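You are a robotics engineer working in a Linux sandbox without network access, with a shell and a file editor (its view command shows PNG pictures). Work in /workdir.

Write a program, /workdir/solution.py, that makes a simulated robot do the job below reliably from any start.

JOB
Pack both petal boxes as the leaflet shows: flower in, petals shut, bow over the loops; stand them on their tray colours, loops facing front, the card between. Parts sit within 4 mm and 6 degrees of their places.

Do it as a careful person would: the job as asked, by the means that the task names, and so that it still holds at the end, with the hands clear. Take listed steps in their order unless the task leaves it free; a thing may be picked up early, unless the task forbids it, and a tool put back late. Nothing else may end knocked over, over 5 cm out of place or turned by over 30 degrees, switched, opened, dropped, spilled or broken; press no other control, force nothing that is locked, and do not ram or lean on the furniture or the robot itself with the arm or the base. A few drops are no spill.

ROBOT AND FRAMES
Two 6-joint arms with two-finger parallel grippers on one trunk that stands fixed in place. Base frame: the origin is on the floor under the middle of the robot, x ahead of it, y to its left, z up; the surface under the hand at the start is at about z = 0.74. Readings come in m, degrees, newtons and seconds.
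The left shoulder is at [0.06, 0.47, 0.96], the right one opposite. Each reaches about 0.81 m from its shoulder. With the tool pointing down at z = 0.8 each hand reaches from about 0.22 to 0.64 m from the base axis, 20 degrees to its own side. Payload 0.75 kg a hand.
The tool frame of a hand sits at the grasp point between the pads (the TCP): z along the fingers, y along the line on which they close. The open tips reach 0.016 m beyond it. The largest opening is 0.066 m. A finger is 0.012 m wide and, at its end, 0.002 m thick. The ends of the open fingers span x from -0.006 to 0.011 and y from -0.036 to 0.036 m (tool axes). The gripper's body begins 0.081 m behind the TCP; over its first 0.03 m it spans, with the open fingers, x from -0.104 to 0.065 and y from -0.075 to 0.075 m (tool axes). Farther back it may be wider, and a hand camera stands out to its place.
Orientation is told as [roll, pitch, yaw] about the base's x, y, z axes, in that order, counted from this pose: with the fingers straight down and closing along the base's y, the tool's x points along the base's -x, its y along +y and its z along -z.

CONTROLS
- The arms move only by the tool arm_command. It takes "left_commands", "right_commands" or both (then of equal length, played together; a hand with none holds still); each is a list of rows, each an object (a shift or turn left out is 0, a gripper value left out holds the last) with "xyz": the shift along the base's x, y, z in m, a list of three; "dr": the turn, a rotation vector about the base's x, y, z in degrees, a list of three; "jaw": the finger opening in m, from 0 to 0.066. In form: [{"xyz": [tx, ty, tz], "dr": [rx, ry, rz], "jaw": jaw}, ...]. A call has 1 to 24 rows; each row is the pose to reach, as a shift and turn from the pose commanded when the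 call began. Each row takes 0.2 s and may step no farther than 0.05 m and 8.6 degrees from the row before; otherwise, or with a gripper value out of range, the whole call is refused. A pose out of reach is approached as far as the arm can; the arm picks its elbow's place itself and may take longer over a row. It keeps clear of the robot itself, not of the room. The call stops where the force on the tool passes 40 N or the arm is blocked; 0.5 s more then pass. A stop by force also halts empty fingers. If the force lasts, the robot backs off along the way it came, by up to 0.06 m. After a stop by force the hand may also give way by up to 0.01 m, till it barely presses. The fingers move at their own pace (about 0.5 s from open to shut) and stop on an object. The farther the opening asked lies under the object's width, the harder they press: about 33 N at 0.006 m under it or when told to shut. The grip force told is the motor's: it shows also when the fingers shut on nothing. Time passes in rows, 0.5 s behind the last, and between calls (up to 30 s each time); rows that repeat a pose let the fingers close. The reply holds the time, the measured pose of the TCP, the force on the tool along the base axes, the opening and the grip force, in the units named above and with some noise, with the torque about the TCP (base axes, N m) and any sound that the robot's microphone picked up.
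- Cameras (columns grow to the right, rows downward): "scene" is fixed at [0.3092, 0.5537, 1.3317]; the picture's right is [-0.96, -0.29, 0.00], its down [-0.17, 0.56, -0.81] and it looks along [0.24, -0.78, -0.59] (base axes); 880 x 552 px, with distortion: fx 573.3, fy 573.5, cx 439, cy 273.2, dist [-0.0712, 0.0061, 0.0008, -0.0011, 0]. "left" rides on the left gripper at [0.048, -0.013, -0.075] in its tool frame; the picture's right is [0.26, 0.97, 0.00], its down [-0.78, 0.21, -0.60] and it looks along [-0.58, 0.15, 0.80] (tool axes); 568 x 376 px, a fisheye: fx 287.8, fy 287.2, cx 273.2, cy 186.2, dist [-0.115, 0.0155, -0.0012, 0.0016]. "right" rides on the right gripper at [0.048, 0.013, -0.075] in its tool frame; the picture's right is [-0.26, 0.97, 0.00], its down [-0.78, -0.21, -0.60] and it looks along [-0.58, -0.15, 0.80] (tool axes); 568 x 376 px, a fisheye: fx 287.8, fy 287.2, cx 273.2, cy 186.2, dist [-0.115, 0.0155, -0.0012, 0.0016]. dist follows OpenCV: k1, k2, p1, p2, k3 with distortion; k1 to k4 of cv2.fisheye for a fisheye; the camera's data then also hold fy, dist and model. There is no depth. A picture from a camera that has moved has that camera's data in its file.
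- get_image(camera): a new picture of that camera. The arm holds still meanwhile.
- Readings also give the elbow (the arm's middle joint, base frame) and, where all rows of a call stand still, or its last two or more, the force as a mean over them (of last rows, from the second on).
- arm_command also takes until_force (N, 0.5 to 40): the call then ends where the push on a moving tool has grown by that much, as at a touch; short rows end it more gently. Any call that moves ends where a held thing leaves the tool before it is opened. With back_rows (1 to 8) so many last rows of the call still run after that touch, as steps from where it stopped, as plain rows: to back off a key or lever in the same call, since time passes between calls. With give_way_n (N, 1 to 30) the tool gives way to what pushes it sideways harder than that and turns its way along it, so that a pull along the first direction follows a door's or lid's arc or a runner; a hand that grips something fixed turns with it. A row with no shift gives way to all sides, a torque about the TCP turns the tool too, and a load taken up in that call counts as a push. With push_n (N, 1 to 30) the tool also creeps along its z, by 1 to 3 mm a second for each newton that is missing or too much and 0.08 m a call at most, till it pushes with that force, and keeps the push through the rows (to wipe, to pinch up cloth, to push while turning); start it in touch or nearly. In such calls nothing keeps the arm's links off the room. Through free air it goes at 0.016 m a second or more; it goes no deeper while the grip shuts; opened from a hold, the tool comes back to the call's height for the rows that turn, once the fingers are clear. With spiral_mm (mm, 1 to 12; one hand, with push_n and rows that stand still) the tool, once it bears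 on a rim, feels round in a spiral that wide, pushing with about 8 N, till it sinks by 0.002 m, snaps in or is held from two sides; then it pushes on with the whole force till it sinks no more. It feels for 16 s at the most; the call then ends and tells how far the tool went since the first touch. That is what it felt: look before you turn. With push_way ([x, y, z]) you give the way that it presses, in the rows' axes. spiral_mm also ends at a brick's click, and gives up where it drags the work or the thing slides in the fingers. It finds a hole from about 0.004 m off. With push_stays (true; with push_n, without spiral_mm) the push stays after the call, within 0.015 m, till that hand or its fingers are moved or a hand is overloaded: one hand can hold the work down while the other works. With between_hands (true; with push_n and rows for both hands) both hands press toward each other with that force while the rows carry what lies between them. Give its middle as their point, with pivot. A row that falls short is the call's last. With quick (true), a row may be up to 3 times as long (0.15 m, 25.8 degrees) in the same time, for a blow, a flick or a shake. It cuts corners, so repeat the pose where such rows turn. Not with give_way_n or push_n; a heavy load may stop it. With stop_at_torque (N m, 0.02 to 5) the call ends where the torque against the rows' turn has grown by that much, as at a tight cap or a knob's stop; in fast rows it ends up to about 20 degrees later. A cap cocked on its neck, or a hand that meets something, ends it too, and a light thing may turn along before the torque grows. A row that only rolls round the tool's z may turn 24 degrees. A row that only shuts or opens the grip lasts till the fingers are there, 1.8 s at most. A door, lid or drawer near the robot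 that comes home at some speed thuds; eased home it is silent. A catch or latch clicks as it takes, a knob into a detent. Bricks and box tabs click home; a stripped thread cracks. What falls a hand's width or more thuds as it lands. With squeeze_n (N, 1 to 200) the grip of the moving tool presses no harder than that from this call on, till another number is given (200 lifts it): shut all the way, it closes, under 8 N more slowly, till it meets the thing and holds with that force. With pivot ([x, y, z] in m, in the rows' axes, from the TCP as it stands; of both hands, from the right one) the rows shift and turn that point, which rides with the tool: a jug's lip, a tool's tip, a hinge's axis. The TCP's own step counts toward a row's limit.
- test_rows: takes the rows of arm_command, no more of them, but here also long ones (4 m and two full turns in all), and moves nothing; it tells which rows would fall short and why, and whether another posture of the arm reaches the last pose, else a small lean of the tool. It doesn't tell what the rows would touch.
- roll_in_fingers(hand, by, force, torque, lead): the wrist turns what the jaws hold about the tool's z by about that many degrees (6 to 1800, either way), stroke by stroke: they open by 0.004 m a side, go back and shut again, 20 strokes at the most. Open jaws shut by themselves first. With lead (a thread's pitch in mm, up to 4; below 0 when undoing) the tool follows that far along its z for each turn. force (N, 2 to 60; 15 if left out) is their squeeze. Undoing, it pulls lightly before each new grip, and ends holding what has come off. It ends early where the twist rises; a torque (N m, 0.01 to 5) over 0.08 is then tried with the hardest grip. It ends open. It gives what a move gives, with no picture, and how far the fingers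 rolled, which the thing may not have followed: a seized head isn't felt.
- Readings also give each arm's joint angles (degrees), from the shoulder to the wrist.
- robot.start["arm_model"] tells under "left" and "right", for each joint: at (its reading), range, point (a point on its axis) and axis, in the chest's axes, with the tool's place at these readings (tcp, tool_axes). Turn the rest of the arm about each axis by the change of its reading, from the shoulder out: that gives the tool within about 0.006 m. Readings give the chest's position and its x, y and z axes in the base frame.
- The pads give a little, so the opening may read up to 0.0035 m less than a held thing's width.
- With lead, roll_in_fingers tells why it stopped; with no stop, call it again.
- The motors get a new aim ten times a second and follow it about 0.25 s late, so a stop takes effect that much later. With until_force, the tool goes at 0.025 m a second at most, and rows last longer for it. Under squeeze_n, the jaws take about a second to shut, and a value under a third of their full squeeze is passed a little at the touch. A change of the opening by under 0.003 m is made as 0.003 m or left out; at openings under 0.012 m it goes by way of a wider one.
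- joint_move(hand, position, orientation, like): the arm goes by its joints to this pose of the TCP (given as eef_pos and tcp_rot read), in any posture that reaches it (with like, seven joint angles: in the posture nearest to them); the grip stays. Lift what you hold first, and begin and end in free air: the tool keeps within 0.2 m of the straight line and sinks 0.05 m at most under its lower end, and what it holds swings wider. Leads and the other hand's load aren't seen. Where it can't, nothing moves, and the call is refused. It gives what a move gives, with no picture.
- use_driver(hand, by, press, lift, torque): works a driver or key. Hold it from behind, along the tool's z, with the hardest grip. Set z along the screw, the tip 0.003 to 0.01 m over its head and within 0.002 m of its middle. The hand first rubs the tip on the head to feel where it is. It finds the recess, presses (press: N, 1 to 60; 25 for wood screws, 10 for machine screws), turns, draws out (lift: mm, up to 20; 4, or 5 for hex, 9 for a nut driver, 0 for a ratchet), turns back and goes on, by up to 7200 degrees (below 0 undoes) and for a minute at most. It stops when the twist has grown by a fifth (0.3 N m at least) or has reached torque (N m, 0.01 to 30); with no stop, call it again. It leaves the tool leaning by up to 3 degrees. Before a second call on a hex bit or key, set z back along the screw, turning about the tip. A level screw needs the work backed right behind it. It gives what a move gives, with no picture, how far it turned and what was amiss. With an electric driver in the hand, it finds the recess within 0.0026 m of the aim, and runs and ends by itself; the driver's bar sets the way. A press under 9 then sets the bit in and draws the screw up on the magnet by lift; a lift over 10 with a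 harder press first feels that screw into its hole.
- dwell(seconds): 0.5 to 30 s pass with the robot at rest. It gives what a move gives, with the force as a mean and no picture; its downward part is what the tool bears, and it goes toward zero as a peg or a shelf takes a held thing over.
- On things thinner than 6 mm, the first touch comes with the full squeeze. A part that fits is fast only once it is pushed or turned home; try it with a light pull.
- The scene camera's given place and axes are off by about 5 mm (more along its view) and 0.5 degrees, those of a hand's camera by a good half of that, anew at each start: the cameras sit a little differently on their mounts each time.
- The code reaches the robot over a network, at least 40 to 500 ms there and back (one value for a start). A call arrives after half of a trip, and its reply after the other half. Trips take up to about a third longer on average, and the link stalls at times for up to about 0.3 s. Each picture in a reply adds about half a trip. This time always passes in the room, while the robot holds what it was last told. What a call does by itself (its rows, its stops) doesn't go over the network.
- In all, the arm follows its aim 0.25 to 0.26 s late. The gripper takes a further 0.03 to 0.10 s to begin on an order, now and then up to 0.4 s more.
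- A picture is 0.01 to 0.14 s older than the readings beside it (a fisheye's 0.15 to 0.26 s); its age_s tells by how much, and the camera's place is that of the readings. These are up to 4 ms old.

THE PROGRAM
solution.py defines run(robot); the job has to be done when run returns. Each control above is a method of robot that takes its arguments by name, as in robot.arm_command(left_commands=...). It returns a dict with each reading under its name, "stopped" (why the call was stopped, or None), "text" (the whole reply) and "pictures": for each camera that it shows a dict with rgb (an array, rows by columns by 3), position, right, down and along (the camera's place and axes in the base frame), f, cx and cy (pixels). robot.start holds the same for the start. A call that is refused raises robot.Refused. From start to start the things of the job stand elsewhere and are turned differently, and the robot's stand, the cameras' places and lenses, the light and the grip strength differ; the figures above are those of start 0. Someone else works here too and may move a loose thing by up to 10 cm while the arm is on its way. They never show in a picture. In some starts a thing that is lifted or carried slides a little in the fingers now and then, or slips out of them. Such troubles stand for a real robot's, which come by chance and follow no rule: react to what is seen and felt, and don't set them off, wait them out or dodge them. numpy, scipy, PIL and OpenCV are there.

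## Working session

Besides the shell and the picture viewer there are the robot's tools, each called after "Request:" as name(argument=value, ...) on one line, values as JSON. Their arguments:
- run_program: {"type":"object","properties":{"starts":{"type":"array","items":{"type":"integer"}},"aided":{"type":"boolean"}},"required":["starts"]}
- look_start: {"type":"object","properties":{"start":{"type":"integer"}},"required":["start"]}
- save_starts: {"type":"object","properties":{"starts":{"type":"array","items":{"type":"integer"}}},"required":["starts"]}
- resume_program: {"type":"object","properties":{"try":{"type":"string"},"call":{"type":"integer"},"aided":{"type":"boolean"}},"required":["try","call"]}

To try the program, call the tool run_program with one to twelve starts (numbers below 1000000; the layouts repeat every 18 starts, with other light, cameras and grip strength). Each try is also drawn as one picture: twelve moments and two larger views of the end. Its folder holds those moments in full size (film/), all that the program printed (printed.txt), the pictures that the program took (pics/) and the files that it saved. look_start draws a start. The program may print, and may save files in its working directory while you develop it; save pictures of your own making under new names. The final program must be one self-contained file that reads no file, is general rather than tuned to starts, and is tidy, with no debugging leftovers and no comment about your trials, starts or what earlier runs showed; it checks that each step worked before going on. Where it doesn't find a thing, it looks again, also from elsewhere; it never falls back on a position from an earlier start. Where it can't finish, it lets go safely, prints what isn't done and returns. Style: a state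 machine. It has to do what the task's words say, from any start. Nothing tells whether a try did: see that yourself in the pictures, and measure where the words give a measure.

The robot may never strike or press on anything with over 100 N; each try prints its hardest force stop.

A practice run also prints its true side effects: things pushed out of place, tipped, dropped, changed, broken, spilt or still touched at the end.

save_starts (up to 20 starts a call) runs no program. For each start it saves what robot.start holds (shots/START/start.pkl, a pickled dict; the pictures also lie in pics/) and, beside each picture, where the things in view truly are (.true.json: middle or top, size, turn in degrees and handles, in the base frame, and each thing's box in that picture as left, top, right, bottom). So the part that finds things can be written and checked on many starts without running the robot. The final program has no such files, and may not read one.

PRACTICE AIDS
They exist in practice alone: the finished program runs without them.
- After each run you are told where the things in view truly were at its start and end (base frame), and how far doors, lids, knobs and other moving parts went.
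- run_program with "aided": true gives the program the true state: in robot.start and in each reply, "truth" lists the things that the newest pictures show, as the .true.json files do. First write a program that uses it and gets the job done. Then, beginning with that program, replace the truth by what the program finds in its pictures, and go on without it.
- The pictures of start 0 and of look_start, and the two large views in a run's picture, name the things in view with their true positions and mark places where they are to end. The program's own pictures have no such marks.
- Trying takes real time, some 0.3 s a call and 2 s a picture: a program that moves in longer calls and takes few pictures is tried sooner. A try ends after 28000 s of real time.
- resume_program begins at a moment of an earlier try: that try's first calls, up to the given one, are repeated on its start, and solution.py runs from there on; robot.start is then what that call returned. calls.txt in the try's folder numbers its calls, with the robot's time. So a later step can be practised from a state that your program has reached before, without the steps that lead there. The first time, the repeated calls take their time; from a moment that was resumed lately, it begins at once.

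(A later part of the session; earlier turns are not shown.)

```bash
cd /workdir && cat src/c_moves.py
```

```text
# ---------------------------------------------------------------- where a hand can be

ORIGIN = np.zeros(3), np.eye(3)


def at_tip(tip, R):
    """The tool pose that has the fingers' ends at this point."""
    return np.asarray(tip, float) - R @ TIP, R


def tip_of(pose):
    return pose[0] + pose[1] @ TIP


def drawn_back(pose, by):
    return pose[0] - pose[1][:, 2] * by, pose[1]


def raised(pose, by):
    return pose[0] + UP * by, pose[1]


def no_lower(pose, height):
    return raised(pose, max(0.0, height - tip_of(pose)[2]))


def unstretched(hand, pose):
    """The nearest pose in which the arm's elbow stays a little bent."""
    arm = pose[0] - HAND * pose[1][:, 2] - shoulder(hand)
    return pose[0] - arm * max(0, 1 - 0.602 / np.linalg.norm(arm)), pose[1]


def carried(pose, start, end):
    """Where a pose goes that rides on a frame which moves from start to end."""
    spin = end[1] @ start[1].T
    return end[0] + spin @ (pose[0] - start[0]), spin @ pose[1]


HAND_CORNERS = np.array([[x, y * side, z] for x, y, z in (
    (0.03, 0.075, -0.065), (-0.03, 0.075, -0.065), (0.03, 0.075, -0.11), (-0.03, 0.075, -0.11),
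    (0.068, 0.03, -0.07), (0.068, 0.03, -0.11), (-0.112, 0.021, -0.1)) for side in (-1, 1)])
STAND_FRONT, STAND_TOP = 0.179, 0.864       # the robot's own stand, with a margin


def strain(hand, pose):
    """How awkward a pose is for an arm; infinite where the arm cannot take it."""
    found = postures(hand, *pose)
    wrist, corners = pose[0] - HAND * pose[1][:, 2], pose[0] + HAND_CORNERS @ pose[1].T
    if (not found or beyond_limits(found[0]) or abs(found[0][5]) > 162 or found[0][4] < 15 or wrist[0] < 0.19
            or np.any((corners[:, 0] < STAND_FRONT) & (corners[:, 2] < STAND_TOP))):
        return np.inf
    stretch = np.linalg.norm(wrist - shoulder(hand))
    return (max(0, stretch - 0.52) / 0.04) ** 2 + (max(0, 0.25 - wrist[0]) / 0.05) ** 2 + (found[0][5] / 160) ** 4


def gap(pose, jaw, points):
    """About how far the hand stays from the points."""
    x, y, z = ((points - pose[0]) @ pose[1]).T
    y, back = np.abs(y) - jaw / 2, TIP[2] - z
    fingers = np.max([-0.0013 - 0.33 * back - x, x - 0.0088 - 0.21 * back, -y, y - 0.002 - 0.39 * back, -back], 0)
    body = np.max([np.abs(x) - 0.027, y - 0.045, 0.071 - back], 0)
    cameras = np.max([x - 0.068, -0.113 - x, y + jaw / 2 - 0.03, np.where(x > 0, 0.085, 0.11) - back], 0)
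    return min(fingers.min(), body.min(), cameras.min())


def crowding(pose, jaw, points):
    room = gap(pose, jaw, points)
    return np.inf if room < 0.002 else (max(0, 0.012 - room) / 0.004) ** 2


def from_line(points, a, b):
    """The level distances of points from the line between a and b."""
    way = (b - a)[:2]
    t = np.clip((points[:, :2] - a[:2]) @ way / (way @ way + 1e-9), 0, 1)
    return np.linalg.norm(points[:, :2] - a[:2] - t[:, None] * way, axis=1)


# ---------------------------------------------------------------- how things are gripped

Grip = namedtuple("Grip", "jaw squeeze widths release radius hang")
GRIPS = {"box": Grip(0.02, 10, (-1, 0.006), 0.02, 0.1, 0.035),
         "shut box": Grip(OPEN, 8, (0.049, 0.058), OPEN, 0.04, 0),
         "loops": Grip(0.026, 10, (-1, 0.007), 0.02, 0.04, 0),
         "flower": Grip(0.056, 6, (0.028, 0.041), 0.047, 0.02, 0),
         "bow": Grip(0.06, 8, (0.02, 0.056), 0.058, 0.03, 0),
         "card": Grip(0.024, 10, (-1, 0.005), 0.016, 0.036, 0.002),
         "tray": Grip(0.042, 10, (0.046, 0.067), 0.042, 0.14, 0)}
PACKED_GRIPS = GRIPS["shut box"], GRIPS["loops"]
# How far a thing's values may be off in the hand: the fingers centre and square it, but it may slide between them.
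IN_HAND = {"flower": [0.004, 0.0015, 0.004, 0.1, 0.1, 0.1], "bow": [0.004, 0.0007, 0.004, 2, 1.5, 4],
           "box": [0.003, 0.001, 0.003, 2, 1.5, 3, 2, 2, 2, 2], "card": [0.005, 0.0003, 0.001, 0.5, 0.5, 4, 0.0001]}
Transfer = namedtuple("Transfer", "cost hand pick goal")
Held = namedtuple("Held", "hand name grip inside")      # inside: the thing's frame in the tool's


def looking_distance(name):
    """How far a hand stands back from its grip on a thing to see all of it."""
    return 0.09 if kind_of(name) in ("box", "tray") else 0.07


def leaning(point, low, axes, leans):
    """Grips about a point, leaning round the line on which the fingers close, with the tips down to low."""
    for R in (axes, axes @ Rz(180)):
        for lean in leans:
            tool = R @ Ry(lean)
            depth = (point[2] - low - 0.005 * abs(np.sin(np.radians(lean)))) / -tool[2, 2]
            yield (lean / 22) ** 2, at_tip(point + tool[:, 2] * depth, tool)


def petal_grips(box, k):
    """Grips on the end of a side petal."""
    (p, R), (origin, axes) = frame(box), petal_frame(k, box[6 + k])
    tip = p + R @ (origin + axes @ [0.0095, 0, 0.044])
    for roll in (90, -90):
        for lean in (0, 12, -12):
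            yield (lean / 10) ** 2, at_tip(tip, pointing(box[3] + 90 * k + 180, 15, roll) @ Ry(lean))


def grips(name, values):
    """The poses in which a thing can be taken, each with a cost."""
    kind, (p, R) = kind_of(name), frame(values)
    if kind == "box":
        for k in (1, 3):
            yield from petal_grips(values, k)
    elif kind == "flower":
        waist, low = (0.015, 0.007) if name == "rose" else (0.008, 0.003)
        for toward in range(0, 180, 30):
            yield from leaning(p + UP * waist, p[2] + low, pointing(toward, 0), (0, 15, -15, 30, -30))
    elif kind == "bow":
        for yaw, extra in ((0, 0), (90, 8)):
            axes = R @ Rz(yaw) @ DOWN
            for cost, pose in leaning(p + UP * 0.006, p[2] + 0.003, axes, (0, 12, -12, 24, -24, 36, -36)):
                yield cost + extra, pose
    elif kind == "card":
        for tilt in (0, 4, -4, 8, -8, 12, -12):
            axes = R @ turn([tilt, 0, 0]) @ DOWN
            for cost, pose in leaning(p + UP * 0.044, p[2] + 0.034, axes, (0, 10, -10, 20, -20, 30, -30)):
                yield cost + (tilt / 4) ** 2, pose
    else:
        for x in POCKET_AT.values():
            for diagonal in (45, -45):
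                yield from leaning(p + R @ [x, 0, 0.013], p[2] + 0.008, R @ pointing(diagonal, 0), range(-40, 41, 10))


# The leaflet leans away at the back of the table, and other work lies at its left end.
LEAFLET = np.array([[0.63 + 0.55 * z, y, TABLE + z]
                    for z in np.arange(0.02, 0.27, 0.03) for y in np.arange(-0.24, 0.3, 0.03)])
OTHER_WORK = np.array([[x, y, TABLE + z]
                       for x in np.arange(0.22, 0.5, 0.02) for y, z in ((0.47, 0.03), (0.5, 0.06), (0.54, 0.06))])


class Hands:
    """Moves the hands round what stands on the table, and takes things from place to place."""

    def __init__(self, robot):
        self.arms = Arms(robot)
        self.eyes = Eyes(robot, self.arms)
        self.world = self.eyes.world
        self.holder = None          # the frame of the card's holder
        self.holding = None
        self.taken_from = None      # the held thing's frame when it was taken
        self.slipped = False        # whether the robot has felt it leave the fingers
        self.packed = set()         # things that have become part of a box

    def points(self, name, values=None):
        """Points on a thing."""
        values = self.world[name] if values is None else values
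        if name == "tray":
            return placed(TRAY, *frame(values))[1]
        return np.vstack([shape[1] for shape in looks_of(name, values, UP).values()])

    def obstacles(self, *but):
        known = [self.points(name) for name in THINGS if self.eyes.sightings[name] and name not in (*but, *self.packed)]
        return np.vstack(known + [LEAFLET, OTHER_WORK] + ([placed(HOLDER, *self.holder)[1]] if self.holder else []))

    def together(self, paths, step=0.02, **options):
        """Move hands through their waypoints."""
        stop = self.arms.play({hand: self.arms.plan(hand, path, step) for hand, path in paths.items()}, **options)
        if stop:
            self.slipped |= "left the tool" in stop
            raise Trouble(f"a move was stopped: {stop}")

    def go(self, hand, *waypoints, **options):
        self.together({hand: waypoints}, **options)

    def hover(self, hand, pose):
        """Stop exactly at a pose in free air."""
        self.go(hand, pose, pose)
        self.arms.settle({hand: pose})

    def feel_down(self, hand, pose, depth):
        """Lower a hand from a pose in small steps, until something stops it or it has gone this deep."""
        stalls, height = 0, self.arms[hand].pose[0][2]
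        while stalls < 2 and height > pose[0][2] - depth:
            self.go(hand, (np.r_[pose[0][:2], height - 0.0025], pose[1]), free=False)
            before, height = height, self.arms[hand].pose[0][2]
            stalls = stalls + 1 if before - height < 0.001 else 0

    def rest_pose(self, hand):
        return at_tip([0.27, -0.45 * SIDE[hand], TABLE + 0.2], pointing(0, 0))

    def park(self, hand):
        if np.linalg.norm(self.arms[hand].pose[0] - self.rest_pose(hand)[0]) > 0.03:
            self.travel(hand, self.rest_pose(hand), alone=False)

    def travel(self, hand, goal, jaw=OPEN, alone=True):
        """Take an empty hand to a pose, over whatever stands between."""
        if alone:
            self.park(OTHER[hand])
        start, points = self.arms[hand].pose, self.obstacles()
        far = np.linalg.norm(start[0] - goal[0]) > 0.06 or np.linalg.norm(turn_of(goal[1] @ start[1].T)) > 25
        if not far:
            return self.go(hand, (*goal, jaw))
        self.eyes.new_posture(hand)
        near = (from_line(points, start[0], goal[0]) < 0.11) & (points[:, 2] < TABLE + 0.11) & (points[:, 0] < 0.63)
        height = max(points[near, 2], default=TABLE) + 0.04

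        def aloft(pose):
            return unstretched(hand, no_lower(pose, height))
        start = self.arms[hand].pose
        out = unstretched(hand, drawn_back(start, min(0.05, max(0, height - tip_of(start)[2]))))
        a, b = (postures(hand, *aloft(pose))[0] for pose in (out, goal))
        fine = [aloft(forward(hand, a + (b - a) * t)) for t in np.linspace(0, 1, 41)]
        effort = np.cumsum([max(np.linalg.norm(p[0] - q[0]) / 0.038, np.linalg.norm(turn_of(p[1] @ q[1].T)) / 6.8)
                            for p, q in zip(fine, fine[1:])])
        shares = np.interp(np.linspace(0, effort[-1], int(effort[-1]) + 2), np.r_[0, effort], np.linspace(0, 1, 41))
        across = [(*aloft(forward(hand, a + (b - a) * t)), jaw) for t in shares]
        self.go(hand, out, across[0][:2], *across, across[-1], (*goal, jaw), step=0.042)

    def look(self, hand, *names):
        """Take a picture with a hand's camera; gives those of the things that show."""
        view = self.eyes.view(hand)
        return [name for name in names if self.eyes.sight(view, name)]

    def carrying_height(self, name, points, a, b):
        """How high the fingers' ends have to be to take a thing over the points that lie between a and b."""
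        kind = kind_of(name)
        points = points[points[:, 0] < 0.63]
        away = from_line(points, a, b) - 0.05 * (kind == "box")
        under = max(points[away < GRIPS[kind].radius + 0.012, 2], default=TABLE)
        beside = max(points[away < 0.12, 2], default=TABLE)
        return max(under + {"box": 0.04, "card": 0.036}.get(kind, 0.007) + GRIPS[kind].hang + 0.014, beside - 0.045)

    def route(self, hand, name, start, end):
        """Waypoints that carry a thing from one tool pose to above another, or None.

        The way is level; where the arm is too stretched for that, it first rises only as far as it must.
        """
        points, lift, a, b = self.obstacles(name), GRIPS[kind_of(name)].hang + 0.02, tip_of(start), tip_of(end)
        level = max(self.carrying_height(name, points, a, b), a[2] + lift, b[2] + lift + 0.005)
        first = max(self.carrying_height(name, points, a, a + (b - a) * 0.3), a[2] + lift)
        spin = heading((end[1] @ start[1].T)[:, 0])
        rest = turn_of(end[1] @ (Rz(spin) @ start[1]).T)
        for low in (level, first):
            for way in (spin, spin - 360 * np.sign(spin)):
                count = int(max(np.linalg.norm((b - a)[:2]) / 0.026, abs(way) / 6.5)) + 1
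                poses = [at_tip(np.r_[(a + (b - a) * t)[:2], np.interp(t, [0, 0.2], [low, level])],
                                turn(rest * t) @ Rz(way * t) @ start[1]) for t in np.linspace(0, 1, count + 1)]
                if (all(strain(hand, pose) < np.inf for pose in poses)
                        and self.arms[hand].joint_path(poses, postures(hand, *poses[0])[0])):
                    return poses
        return None

    def plan(self, name, goals, *hosts):
        """The easiest way to take a thing to one of the goals (cost, frame), or None; hosts are to receive it."""
        values, points = self.world[name], self.obstacles(name, *hosts)
        kind, now = kind_of(name), frame(values)
        jaw, goals = GRIPS[kind].jaw, sorted(goals, key=lambda goal: goal[0])
        picks = []
        for cost, pose in grips(name, values):
            costs = {hand: cost + strain(hand, pose) + 0.2 * strain(hand, drawn_back(pose, 0.08)) for hand in SIDE}
            if min(costs.values()) < np.inf:
                near = crowding(pose, jaw, points)
                picks += [(cost + near, hand, pose) for hand, cost in costs.items()]
        best = Transfer(1e3, None, None, None)
        for cost, hand, pose in sorted(picks, key=lambda pick: pick[0]):
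            for extra, goal in goals:
                if cost + extra >= best.cost:
                    break
                place = carried(pose, now, goal)
                total = cost + extra + strain(hand, place) + np.linalg.norm(turn_of(goal[1] @ now[1].T)) / 200
                if total < best.cost:
                    total += crowding(place, GRIPS[kind].release, points)
                if total < best.cost and (kind == "tray" or self.route(hand, name, pose, place)):
                    best = Transfer(total, hand, pose, goal)
        return best if best.hand else None

    def reach_for(self, name, goals, *hosts):
        """Bring a hand before a thing and look at it there, until it is where the grip was planned for."""
        for _ in range(4):
            transfer = self.plan(name, goals, *hosts)
            if transfer is None:
                self.eyes.lose(name)
                raise Trouble(f"no grip takes the {name} where it is to go")
            before = frame(self.world[name])
            self.travel(transfer.hand, drawn_back(transfer.pick, looking_distance(name)))
            if not self.look(transfer.hand, name):
                self.eyes.lose(name)
                raise Trouble(f"the {name} is not where it was")
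            now = frame(self.world[name])
            if np.linalg.norm(now[0] - before[0]) < 0.012 and np.linalg.norm(turn_of(now[1] @ before[1].T)) < 7:
                return transfer._replace(pick=carried(transfer.pick, before, now))
        raise Trouble(f"the {name} does not stay in place")

    def close_on(self, name, transfer, grip=None):
        hand, grip = transfer.hand, grip or GRIPS[kind_of(name)]
        before = (*drawn_back(transfer.pick, 0.028), grip.jaw)
        self.go(hand, before, before, before, squeeze_n=grip.squeeze)
        self.go(hand, transfer.pick, step=0.008)
        width = self.arms.jaw(hand, OPEN if name == "tray" else 0, squeeze_n=grip.squeeze)
        if not grip.widths[0] < width < grip.widths[1]:
            self.arms.jaw(hand, grip.jaw)
            raise Trouble(f"the grip on the {name} is {width * 1000:.0f} mm wide")
        self.hold(hand, name, grip)

    def hold(self, hand, name, grip):
        """Note how a thing sits between the fingers."""
        self.taken_from, self.slipped = frame(self.world[name]), False
        p, R = carried(self.taken_from, self.arms[hand].pose, ORIGIN)
        self.holding = Held(hand, name, grip, (p * [1, 0, 1] if grip in PACKED_GRIPS else p, R))

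    def still_held(self):
        """The fingers' width tells it, but not for thin card."""
        least = self.holding.grip.widths[0]
        return self.arms[self.holding.hand].width > least if least > 0 else not self.slipped

    def feel_held(self):
        if not self.still_held():
            raise Trouble(f"the {self.holding.name} has slipped out of the fingers")

    def held_frame(self):
        return carried(self.holding.inside, ORIGIN, self.arms[self.holding.hand].pose)

    def pose_for(self, goal):
        """The tool pose that puts the held thing into this frame."""
        return carried(ORIGIN, self.holding.inside, goal)

    def expect(self, name, where, spread, more=None):
        """Believe a thing to be in this frame, give or take the spread of its six values and of its petals."""
        more = self.world[name][6:] if more is None else more
        self.world.put(name, np.r_[values_of(*where), more],
                       np.r_[spread[:6], [spread[6] if kind_of(name) == "box" else 0.0005] * len(more)])

    def check_held(self, *others):
        """Look how the thing sits in the fingers, and at others; gives whether all of them show."""
        hand, name, _, (p, R) = self.holding
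        self.feel_held()
        kind, view = kind_of(name), self.eyes.view(hand)
        seen = [self.eyes.sight(view, other) for other in others]
        view.in_hand = True
        values = np.r_[values_of(DOWN @ p, DOWN @ R), [0] if kind == "card" else self.world[name][6:]]
        values[[1, 3, 4]] = 0, 90 * np.round(values[3] / 90), 0
        fit = self.eyes.attempt(view, name, values, np.array(IN_HAND[kind]), (24, 16, 10, 6, 4, 3))
        if fit.fitting < 0.5 or fit.in_sight < 0.2:
            return False
        inside = carried(frame(fit.x[self.world.at[name]]), self.world.camera(view, fit.x),
                         mounted(hand, self.world[hand + " mount"]))
        self.holding = self.holding._replace(inside=inside)
        return all(seen)

    def touch_down(self, level):
        """Lower the held thing on to a level, which tells how deep it hangs in the fingers, and raise it again."""
        hand = self.holding.hand
        pose = self.arms[hand].pose
        start = raised(pose, level + 0.009 - self.held_frame()[0][2])
        self.go(hand, start)
        self.feel_down(hand, start, 0.016)
        p, R = self.held_frame()
        self.holding = self.holding._replace(inside=carried((np.r_[p[:2], level], R), self.arms[hand].pose, ORIGIN))
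        self.go(hand, raised(self.arms[hand].pose, 0.006), pose, free=False)

    def carry(self, goal):
        """Lift the held thing and bring it over its goal."""
        hand, name = self.holding[:2]
        route = self.route(hand, name, self.arms[hand].pose, self.pose_for(goal))
        if route is None:
            raise Trouble(f"the {name} cannot be carried to its goal")
        self.eyes.loose.discard(name)
        self.go(hand, route[0], step=0.012)
        self.feel_held()
        self.eyes.new_posture(hand)
        self.go(hand, *route, step=0.035)
        self.feel_held()

    def let_go(self, spread):
        """Open the fingers, draw the hand back and expect the thing where it was let go."""
        hand, name, grip, _ = self.holding
        where = self.held_frame()
        self.arms.jaw(hand, grip.release)
        self.holding = None
        pose = self.arms[hand].pose
        clear, away = (unstretched(hand, drawn_back(pose, by)) for by in (0.03, looking_distance(name)))
        self.go(hand, clear, step=0.01)
        self.go(hand, (*away, OPEN), squeeze_n=200)
        self.expect(name, where, spread)
```

```bash
cd /workdir && sed -n 1,400p src/d_job.py
```

```text
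# ---------------------------------------------------------------- the job

FLOWER_OF = {"green": "rose", "pink": "peony"}
BENCH = np.array([0.33, 0.0, TABLE])        # here both hands can point straight down into the tray

# From where a hand looks over its half of the table, as (ahead, aside, heading, tilt).
LOOKOUTS = (0.26, 0.12, 15, 0), (0.38, 0.15, 60, 15), (0.5, 0.28, -15, 0), (0.52, 0.36, 105, 0)

# The fingers' heights over a box's floor (to look, to pinch it, to take its loops), and that of its bow.
ABOVE, PINCH, LOOPS = 0.105, 0.022, 0.075
BOW_SEAT = 0.058

# An open box on its pocket.
RESTING = 0.016                             # the height of its floor as it rests on the rim
DROOP = 0.02                                # by what share it comes nearer to the hand while it hangs by a petal
ROCKING = [0.001, 0.001, 0.0005, 1, 0.5, 0.5, 4, 4, 4, 4]       # how much it may have shifted there since it was seen
SINKING = (0.006, 12), (0.009, 20), (0.012, 36), (0.015, 55), (RESTING, 70)     # floor heights, with the petals' angles

# A shut box in its pocket.
WEDGED = 4.0                                # its twist when the pocket's walls hold it shut
OVERTWIST = 6.0                             # how much farther the soft wrist is sent to get it there
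PLAY = 9.7                                  # what both its side petals then gape together
NEARLY_SHUT, SHUT = 7.0, 5.6                # the most that one of them may gape during the work, and at its end
TURNING_DRIFT = np.array([-0.0013, 0, 0])   # how far it strays as the wrist turns it to face front


def from_rectangle(points, where, half):
    """The level distances of points from a rectangle in a frame."""
    return np.linalg.norm(np.maximum(np.abs((points - where[0]) @ where[1])[:, :2] - half, 0), axis=1)


def side_profile(angle):
    """Distances from the box's middle, and heights, along a side petal."""
    origin, axes = petal_frame(0, angle)
    return (origin + SIDE_EDGE @ axes.T).T[::2]


def petal_tips(box):
    return [side_profile(angle)[0, -1] for angle in box[[7, 9]]]


def pocket_under(box):
    """The middle of the floor of the pocket against whose walls a box's petals lean."""
    out = (POCKET_RIM - POCKET_FLOOR) * np.sin(np.radians(box[6:]))
    return np.r_[box[:2], TABLE + POCKET_FLOOR] + Rz(box[3]) @ np.r_[out[:2] - out[2:], 0] / 2


def hangs(box):
    """Whether a box leans as it does with one edge on its pocket's rim."""
    return np.hypot(*box[4:6]) > 5


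def nearest(goals, to):
    return min(goals, key=lambda goal: np.abs(goal[1][1] - to[1]).sum())[1]


class Packer(Hands):
    """The steps of the job; each checks its own outcome and raises Trouble where it is amiss."""

    def __init__(self, robot):
        super().__init__(robot)
        self.robot = robot
        self.tray_fetched = False
        self.bows = {}              # the bow that sits on each box
        self.wedged = False         # whether the pockets keep the boxes shut
        self.unseated = set()       # the packed boxes that may not sit in their pockets
        self.surveys = 0

    # ------------------------------------------------------------ looking

    def missing(self, names=THINGS):
        return [name for name in names if self.eyes.sightings[name] < 2]

    def take_in(self, view):
        for name in THINGS:
            if name in self.eyes.loose:
                self.eyes.sight(view, name)
        if self.eyes.sightings["card"] and "card" in self.eyes.loose:
            card = self.world["card"]
            self.holder = np.r_[card[:2], TABLE], Rz(card[3])

    def wake(self):
        start = self.robot.start["pictures"]
        for hand in SIDE:
            self.eyes.view(hand, start[hand])
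        self.take_in(self.eyes.view("scene", start["scene"]))
        self.home()

    def home(self):
        """Go to the rest poses by the joints; only then is it known where the arms are commanded to be."""
        for hand in SIDE:
            self.arms.jump(hand, postures(hand, *raised(self.rest_pose(hand), 0.025))[0])

    def survey(self):
        """Look over the table, each time from other places; after the first time only until nothing is missing."""
        if self.surveys and self.missing(["card"]):      # what showed in only one picture may be something else
            self.eyes.lose("card")
        self.take_in(self.eyes.view("scene"))
        lower, aside = 0.03 * (self.surveys % 3), 20 * (self.surveys % 2)
        for hand, side in SIDE.items():
            for x, y, yaw, tilt in LOOKOUTS:
                if self.missing() or not self.surveys:
                    axes = pointing((yaw - aside) * side, tilt)
                    self.travel(hand, at_tip([x, -y * side, TABLE + 0.26 - lower], axes))
                    self.take_in(self.eyes.view(hand))
        self.surveys += 1
        if self.missing(THINGS if self.tray_fetched else ("green box", "pink box", "tray", "card")):
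            raise Trouble("not found: " + ", ".join(self.missing()))

    # ------------------------------------------------------------ making room

    def bench(self):
        """The tray's frame while it is worked on."""
        return BENCH, Rz(90 * np.sign(wrap(self.world["tray"][3])))

    def lane(self, start, end):
        """Frames along which the tray slides clear of the card's holder."""
        holder = placed(HOLDER, *self.holder)[1]
        lanes = []
        for corner in ((start[0] + end[0]) / 2, np.r_[start[0][0], end[0][1:]], np.r_[end[0][0], start[0][1:]]):
            middle = corner, turn(turn_of(end[1] @ start[1].T) / 2) @ start[1]
            frames = [start] + between(start, middle, 0.012, 2) + between(middle, end, 0.012, 2)
            lanes.append((min(0.015, *(from_rectangle(holder, where, TRAY_HALF).min() for where in frames)), frames))
        return max(lanes, key=lambda lane: lane[0])[1]

    def room_left(self, points):
        """How far points stay from the places that the tray and the open boxes on it need."""
        lane = [] if self.tray_fetched else self.lane(frame(self.world["tray"]), self.bench())[::2]
        return np.min([from_rectangle(points, self.bench(), half) for half in ((0.19, 0.04), (0.14, 0.075))]
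                      + [from_rectangle(points, where, TRAY_HALF) for where in lane], 0)

    def pocket(self, colour, z=0.0):
        p, R = frame(self.world["tray"])
        return p + R @ [POCKET_AT[colour], 0, z]

    def side_of(self, colour):
        """1 where this colour's pocket lies to the left on the bench, -1 to the right."""
        return np.sign(self.bench()[1][1, 0] * POCKET_AT[colour])

    def bow_of(self, colour):
        spare = [name for name in BOWS if name not in self.bows.values()]
        return self.bows.get(colour) or max(spare, key=lambda name: self.world[name][1] * self.side_of(colour))

    def free_spots(self, name, toward, in_lane=False):
        """Goals on the table for a thing, the cheaper the nearer to a point."""
        kind, now = kind_of(name), self.world[name]
        others = cKDTree(self.obstacles(name)[:, :2])
        own = self.points(name, lying(name)[0])[::7]
        middles = np.array([[x, y, TABLE]
                            for x in np.arange(0.25, 0.56, 0.025) for y in np.arange(-0.425, 0.43, 0.025)])
        away = np.linalg.norm(middles[:, :2] - toward, axis=1)
        goals = []
        for yaw in range(0, 180, 45 if kind == "box" else 180):
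            outlines = (middles[:, None] + own @ Rz(yaw).T) * [1, 1, 0]
            apart = others.query(outlines[..., :2])[0].min(1)
            free = ((apart > 0.018) & (np.abs(outlines[..., 1]).max(1) < 0.465)
                    & (outlines[..., 0].min(1) > STAND_FRONT + 0.008))
            if in_lane:
                free &= away < np.linalg.norm(now[:2] - toward) - 0.05
            else:
                free &= self.room_left(outlines.reshape(-1, 3)).reshape(len(middles), -1).min(1) > 0.024
            costs = 12 * away + 60 * np.maximum(0, 0.045 - apart)
            turns = (yaw, yaw + 180) if kind == "box" else now[3] + np.arange(0, 360, 45)
            goals += [(cost, (middle, Rz(a))) for cost, middle in zip(costs[free], middles[free]) for a in turns]
        return goals

    def set_aside(self, name, goals, *hosts):
        transfer = self.reach_for(name, goals, *hosts)
        self.close_on(name, transfer)
        self.carry(transfer.goal)
        self.go(transfer.hand, raised(self.pose_for(transfer.goal), 0.001), step=0.01)
        self.let_go([0.005, 0.005, 0.0003, 4, 0.2, 0.2, 4])
        self.lay_flat(name)
        if not self.look(transfer.hand, name):
            self.eyes.fallen.add(name)
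            self.eyes.lose(name)
            raise Trouble(f"the {name} is not where it was put")

    def lay_flat(self, name):
        """Believe a thing to lie on the table, about where it is thought to be."""
        values, spread = lying(name)
        values[[0, 1, 3]], spread[:2] = self.world[name][[0, 1, 3]], 0.006
        self.world.put(name, values, spread * np.r_[1, 1, 1, 0.5, 1, 1, [2] * (len(values) - 6)])
        self.eyes.loose.add(name)
        self.eyes.fallen.discard(name)

    def ways_to_clear(self, blocking, bays):
        """Moves that make way, as (thing, goals, the most it may cost), the most useful first."""
        boxes = [name for name in blocking if kind_of(name) == "box"]
        small = [name for name in bays if kind_of(name) != "box" and self.eyes.sightings[name]]
        for name in boxes:
            yield name, self.free_spots(name, bays[name]), 6
        for box in boxes:
            for name in small:
                if np.linalg.norm(self.world[name][:2] - bays[box]) < 0.11:
                    yield name, [goal for goal in self.free_spots(name, bays[box] * 1.3)
                                 if np.linalg.norm(goal[1][0][:2] - bays[box]) > 0.135], 12
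            yield box, self.free_spots(box, bays[box], in_lane=True), 12
        for name in blocking:
            yield name, self.free_spots(name, bays[name]), np.inf

    def bay(self, colour):
        """About where things wait for the arm that packs this box."""
        return np.array([0.3, 0.3 * self.side_of(colour)])

    def bays(self):
        return {name: self.bay(colour) for colour, flower in FLOWER_OF.items()
                for name in (colour + " box", flower, self.bow_of(colour)) if name in self.eyes.loose}

    def blocking(self):
        """The things that lie on the table in the tray's way."""
        tray = frame(self.world["tray"])
        return [name for name in THINGS if name in self.bays() and self.eyes.sightings[name]
                and from_rectangle(self.world[name][None, :3], tray, TRAY_HALF)[0] > 0
                and self.room_left(self.points(name)).min() < 0.012]

    def on_bench(self):
        p, R = frame(self.world["tray"])
        return np.linalg.norm(p - BENCH) < 0.02 and abs(turn_of(R @ self.bench()[1].T)[2]) < 8

    def clear(self):
        """Move the things that lie in the tray's way."""
        if all(colour + " box" in self.eyes.loose for colour in POCKET_AT):
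            self.tray_fetched = self.on_bench()
        for _ in range(14):
            for name, goals, limit in self.ways_to_clear(self.blocking(), self.bays()):
                transfer = self.plan(name, goals)
                if transfer and transfer.cost < limit:
                    self.set_aside(name, goals)
                    break
            else:
                break
        if self.blocking():
            raise Trouble("cannot clear away: " + ", ".join(self.blocking()))
        if self.missing():
            raise Trouble("not found: " + ", ".join(self.missing()))

    def fetch_tray(self):
        """Open the fingers into the corners of a pocket and slide the tray to the bench."""
        if self.tray_fetched:
            return
        self.take_in(self.eyes.view("scene"))
        transfer = self.reach_for("tray", [(0, self.bench())])
        if self.blocking():
            raise Trouble("in the tray's way: " + ", ".join(self.blocking()))
        hand, start = transfer.hand, frame(self.world["tray"])
        self.close_on("tray", transfer)
        self.go(hand, *[self.pose_for(where) for where in self.lane(start, transfer.goal)], free=False)
        self.let_go([0.005, 0.005, 0.0003, 3, 0.2, 0.2])
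        self.lay_flat("tray")
        if not self.look(hand, "tray"):
            self.eyes.lose("tray")
            raise Trouble("the tray is not where it was slid")
        if not self.on_bench():
            raise Trouble("the tray did not come along")
        self.tray_fetched = True

    # ------------------------------------------------------------ the flowers

    def within_reach(self, name, goals, colour):
        """Hand a thing over by way of the table where no arm takes it to its goal with ease."""
        transfer = self.plan(name, goals, colour + " box")
        if name in self.eyes.loose and (transfer is None or transfer.cost > 7):
            self.set_aside(name, self.free_spots(name, self.bay(colour)), colour + " box")

    def set_out(self, colour):
        """Rest the open box on its pocket, with the loops along the tray."""
        name = colour + " box"

        def goals():
            return [(0, (self.pocket(colour, RESTING), Rz(self.world["tray"][3] + a))) for a in (0, 180)]
        self.within_reach(name, goals(), colour)
        for again in range(4):
            transfer = self.reach_for(name, goals())
            hand = transfer.hand
            self.close_on(name, transfer)
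            self.carry(transfer.goal)
            if again:       # taking the box off the tray may have pushed that
                self.world.loosen("tray", [0.003, 0.003, 0, 1.5])
            before = self.pocket(colour)
            self.look(hand, "tray")
            if np.linalg.norm(self.pocket(colour) - before) > 0.02:
                raise Trouble("the tray has been moved")
            p, R = self.pose_for(nearest(goals(), transfer.goal))
            place = p + DROOP * (self.pocket(colour) - p) * [1, 1, 0], R
            self.hover(hand, raised(place, 0.03))
            self.go(hand, raised(place, 0.002), step=0.008)
            self.let_go([0.003, 0.003, 0.0007, 3, 2, 2, 9])
            if name not in self.look(hand, name, "tray"):
                self.eyes.lose(name)
                raise Trouble(f"the {name} is not on its pocket")
            box = self.world[name]
            if (np.linalg.norm((box[:3] - self.pocket(colour))[:2]) < 0.0035 and not hangs(box)
                    and abs(wrap(box[3] - self.world["tray"][3], 180)) < 4):
                return self.eyes.loose.discard("tray")
        raise Trouble(f"the {name} does not sit square on its pocket")

    def flower(self, colour):
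        """Stand the flower in the middle of the box."""
        name, box = FLOWER_OF[colour], colour + " box"

        def goals():
            return [(0, (self.world[box][:3] + UP * 0.001, Rz(self.world[name][3] + a))) for a in range(0, 360, 30)]
        self.within_reach(name, goals(), colour)
        for _ in range(4):
            transfer = self.reach_for(name, goals(), box)
            hand = transfer.hand
            self.close_on(name, transfer)
            self.carry(transfer.goal)
            self.world.loosen(box, ROCKING)
            self.check_held(box)
            place = self.pose_for((self.world[box][:3] + UP * 0.001, transfer.goal[1]))
            self.hover(hand, raised(place, 0.01))
            self.go(hand, place, step=0.005)
            self.let_go([0.003, 0.003, 0.001, 0.1, 0.1, 0.1])
            self.world.loosen(box, ROCKING)
            if len(self.look(hand, box, name)) < 2:
                raise Trouble(f"the {name} does not show in its box")
            if np.linalg.norm(self.world[name][:2] - self.world[box][:2]) < 0.002:
                return self.packed.add(name)
        raise Trouble(f"the {name} does not stand in the middle of its box")

    # ------------------------------------------------------------ the petals

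    def hand_of(self, colour):
        return "left" if self.side_of(colour) > 0 else "right"

    def faces_front(self, colour):
        return abs(wrap(self.world[colour + " box"][3] - self.world["tray"][3], 180)) > 45

    def twist_of(self, colour):
        """How far a box is from square with its pocket."""
        return wrap(self.world[colour + " box"][3] - self.world["tray"][3], 90)

    def tool_over(self, colour, twist=None):
        """Tool axes that close on a box's side petals and leave room for the other hand."""
        yaw = self.world[colour + " box"][3] + (0 if twist is None else twist - self.twist_of(colour))
        wish = 0 if self.faces_front(colour) else 90 * self.side_of(colour)
        return pointing(wish + wrap(yaw - wish, 180), 0)

    def see_packed_box(self, view, colour):
        """The bow hides much of its box, but tells where it stands."""
        name, bow = colour + " box", self.bows[colour]
        spread = [0.004, 0.004, 0.006, 12, 3, 3] if colour in self.unseated else [0.003, 0.003, 0.0005, 2, 3, 3]
        self.expect(bow, self.seat_of_bow(colour), spread)
        if not self.eyes.sight(view, bow):
            return False
        floor = self.world[bow][:3] - UP * BOW_SEAT
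        yaw = self.world[name][3] + wrap(self.world[bow][3] - self.world[name][3], 180)
        if floor[2] > TABLE + POCKET_FLOOR + 0.005:
            self.unseated.add(colour)
        else:
            floor[2] = TABLE + POCKET_FLOOR
        self.expect(name, (floor, Rz(yaw)), [0.001, 0.001, 0.0003, 1.5, 0.2, 0.2, 4])
        if floor[2] == TABLE + POCKET_FLOOR and self.eyes.choose(
                view, name, [[*floor, yaw, 0, 0, 0, a, 0, b] for a, b in ((5, 5), (14, 14), (25, 4), (4, 25))],
                [0.0015, 0.0015, 0.0003, 1.5, 0.2, 0.2, 0.5, 6, 0.5, 6], (12, 8, 5, 3, 3)):
            self.unseated.discard(colour)
        self.wedged &= self.world[name][[7, 9]].sum() < 22 and colour not in self.unseated
        return True

    def see_open_box(self, view, colour, place):
        """An open box may stand at any depth in its pocket, or hang with one edge on the rim."""
        name = colour + " box"
        yaw = self.world[name][3]
        guesses = [[*place[:2], TABLE + z, yaw, 0, 0, *[angle] * 4] for z, angle in SINKING]
        guesses += [[*place[:2], TABLE + 0.012, yaw, *(Rz(yaw + 90 * k) @ [0, 8, 0])[:2], *np.roll([20, 15, 58, 15], k)]
                    for k in range(4)]
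        spread = [0.002, 0.002, 0.0015, 2, 1.5, 1.5, 9, 9, 9, 9]
        return self.eyes.choose(view, name, guesses, spread, (20, 12, 8, 5, 3, 3))

    def see_box(self, hand, colour):
        name, view = colour + " box", self.eyes.view(hand)
        self.world.loosen(name, [0.001, 0.001, 0.0003, 1.5, 0, 0, 4, 4, 4, 4])
        if colour in self.bows:
            seen = self.see_packed_box(view, colour)
        else:
            seen = (self.eyes.follow(view, name, 0.8) or self.see_open_box(view, colour, self.world[name])
                    or self.eyes.sight(view, name))
        if not seen:
            raise Trouble(f"the {name} does not show on the tray")

    def over_box(self, colour, alone=True):
        """Bring its hand over a box and look at it from there."""
        name, hand = colour + " box", self.hand_of(colour)
        for _ in range(4):
            place = self.world[name][:3]
            self.travel(hand, at_tip(place + UP * ABOVE, self.tool_over(colour)), alone=alone)
            self.see_box(hand, colour)
            if np.linalg.norm(self.world[name][:3] - place) < 0.008:
                return
        raise Trouble(f"the {name} does not stay in place")

    def press_flower(self, colour, start, end):
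        """Press a flower lightly from one place to another, with shut fingers; then rise and look."""
        hand, R = self.hand_of(colour), self.tool_over(colour) @ Ry(3)
        top = UP * (FLOWERS[FLOWER_OF[colour]][0][..., 2].max() + 0.001)
        self.arms.jaw(hand, 0)
```

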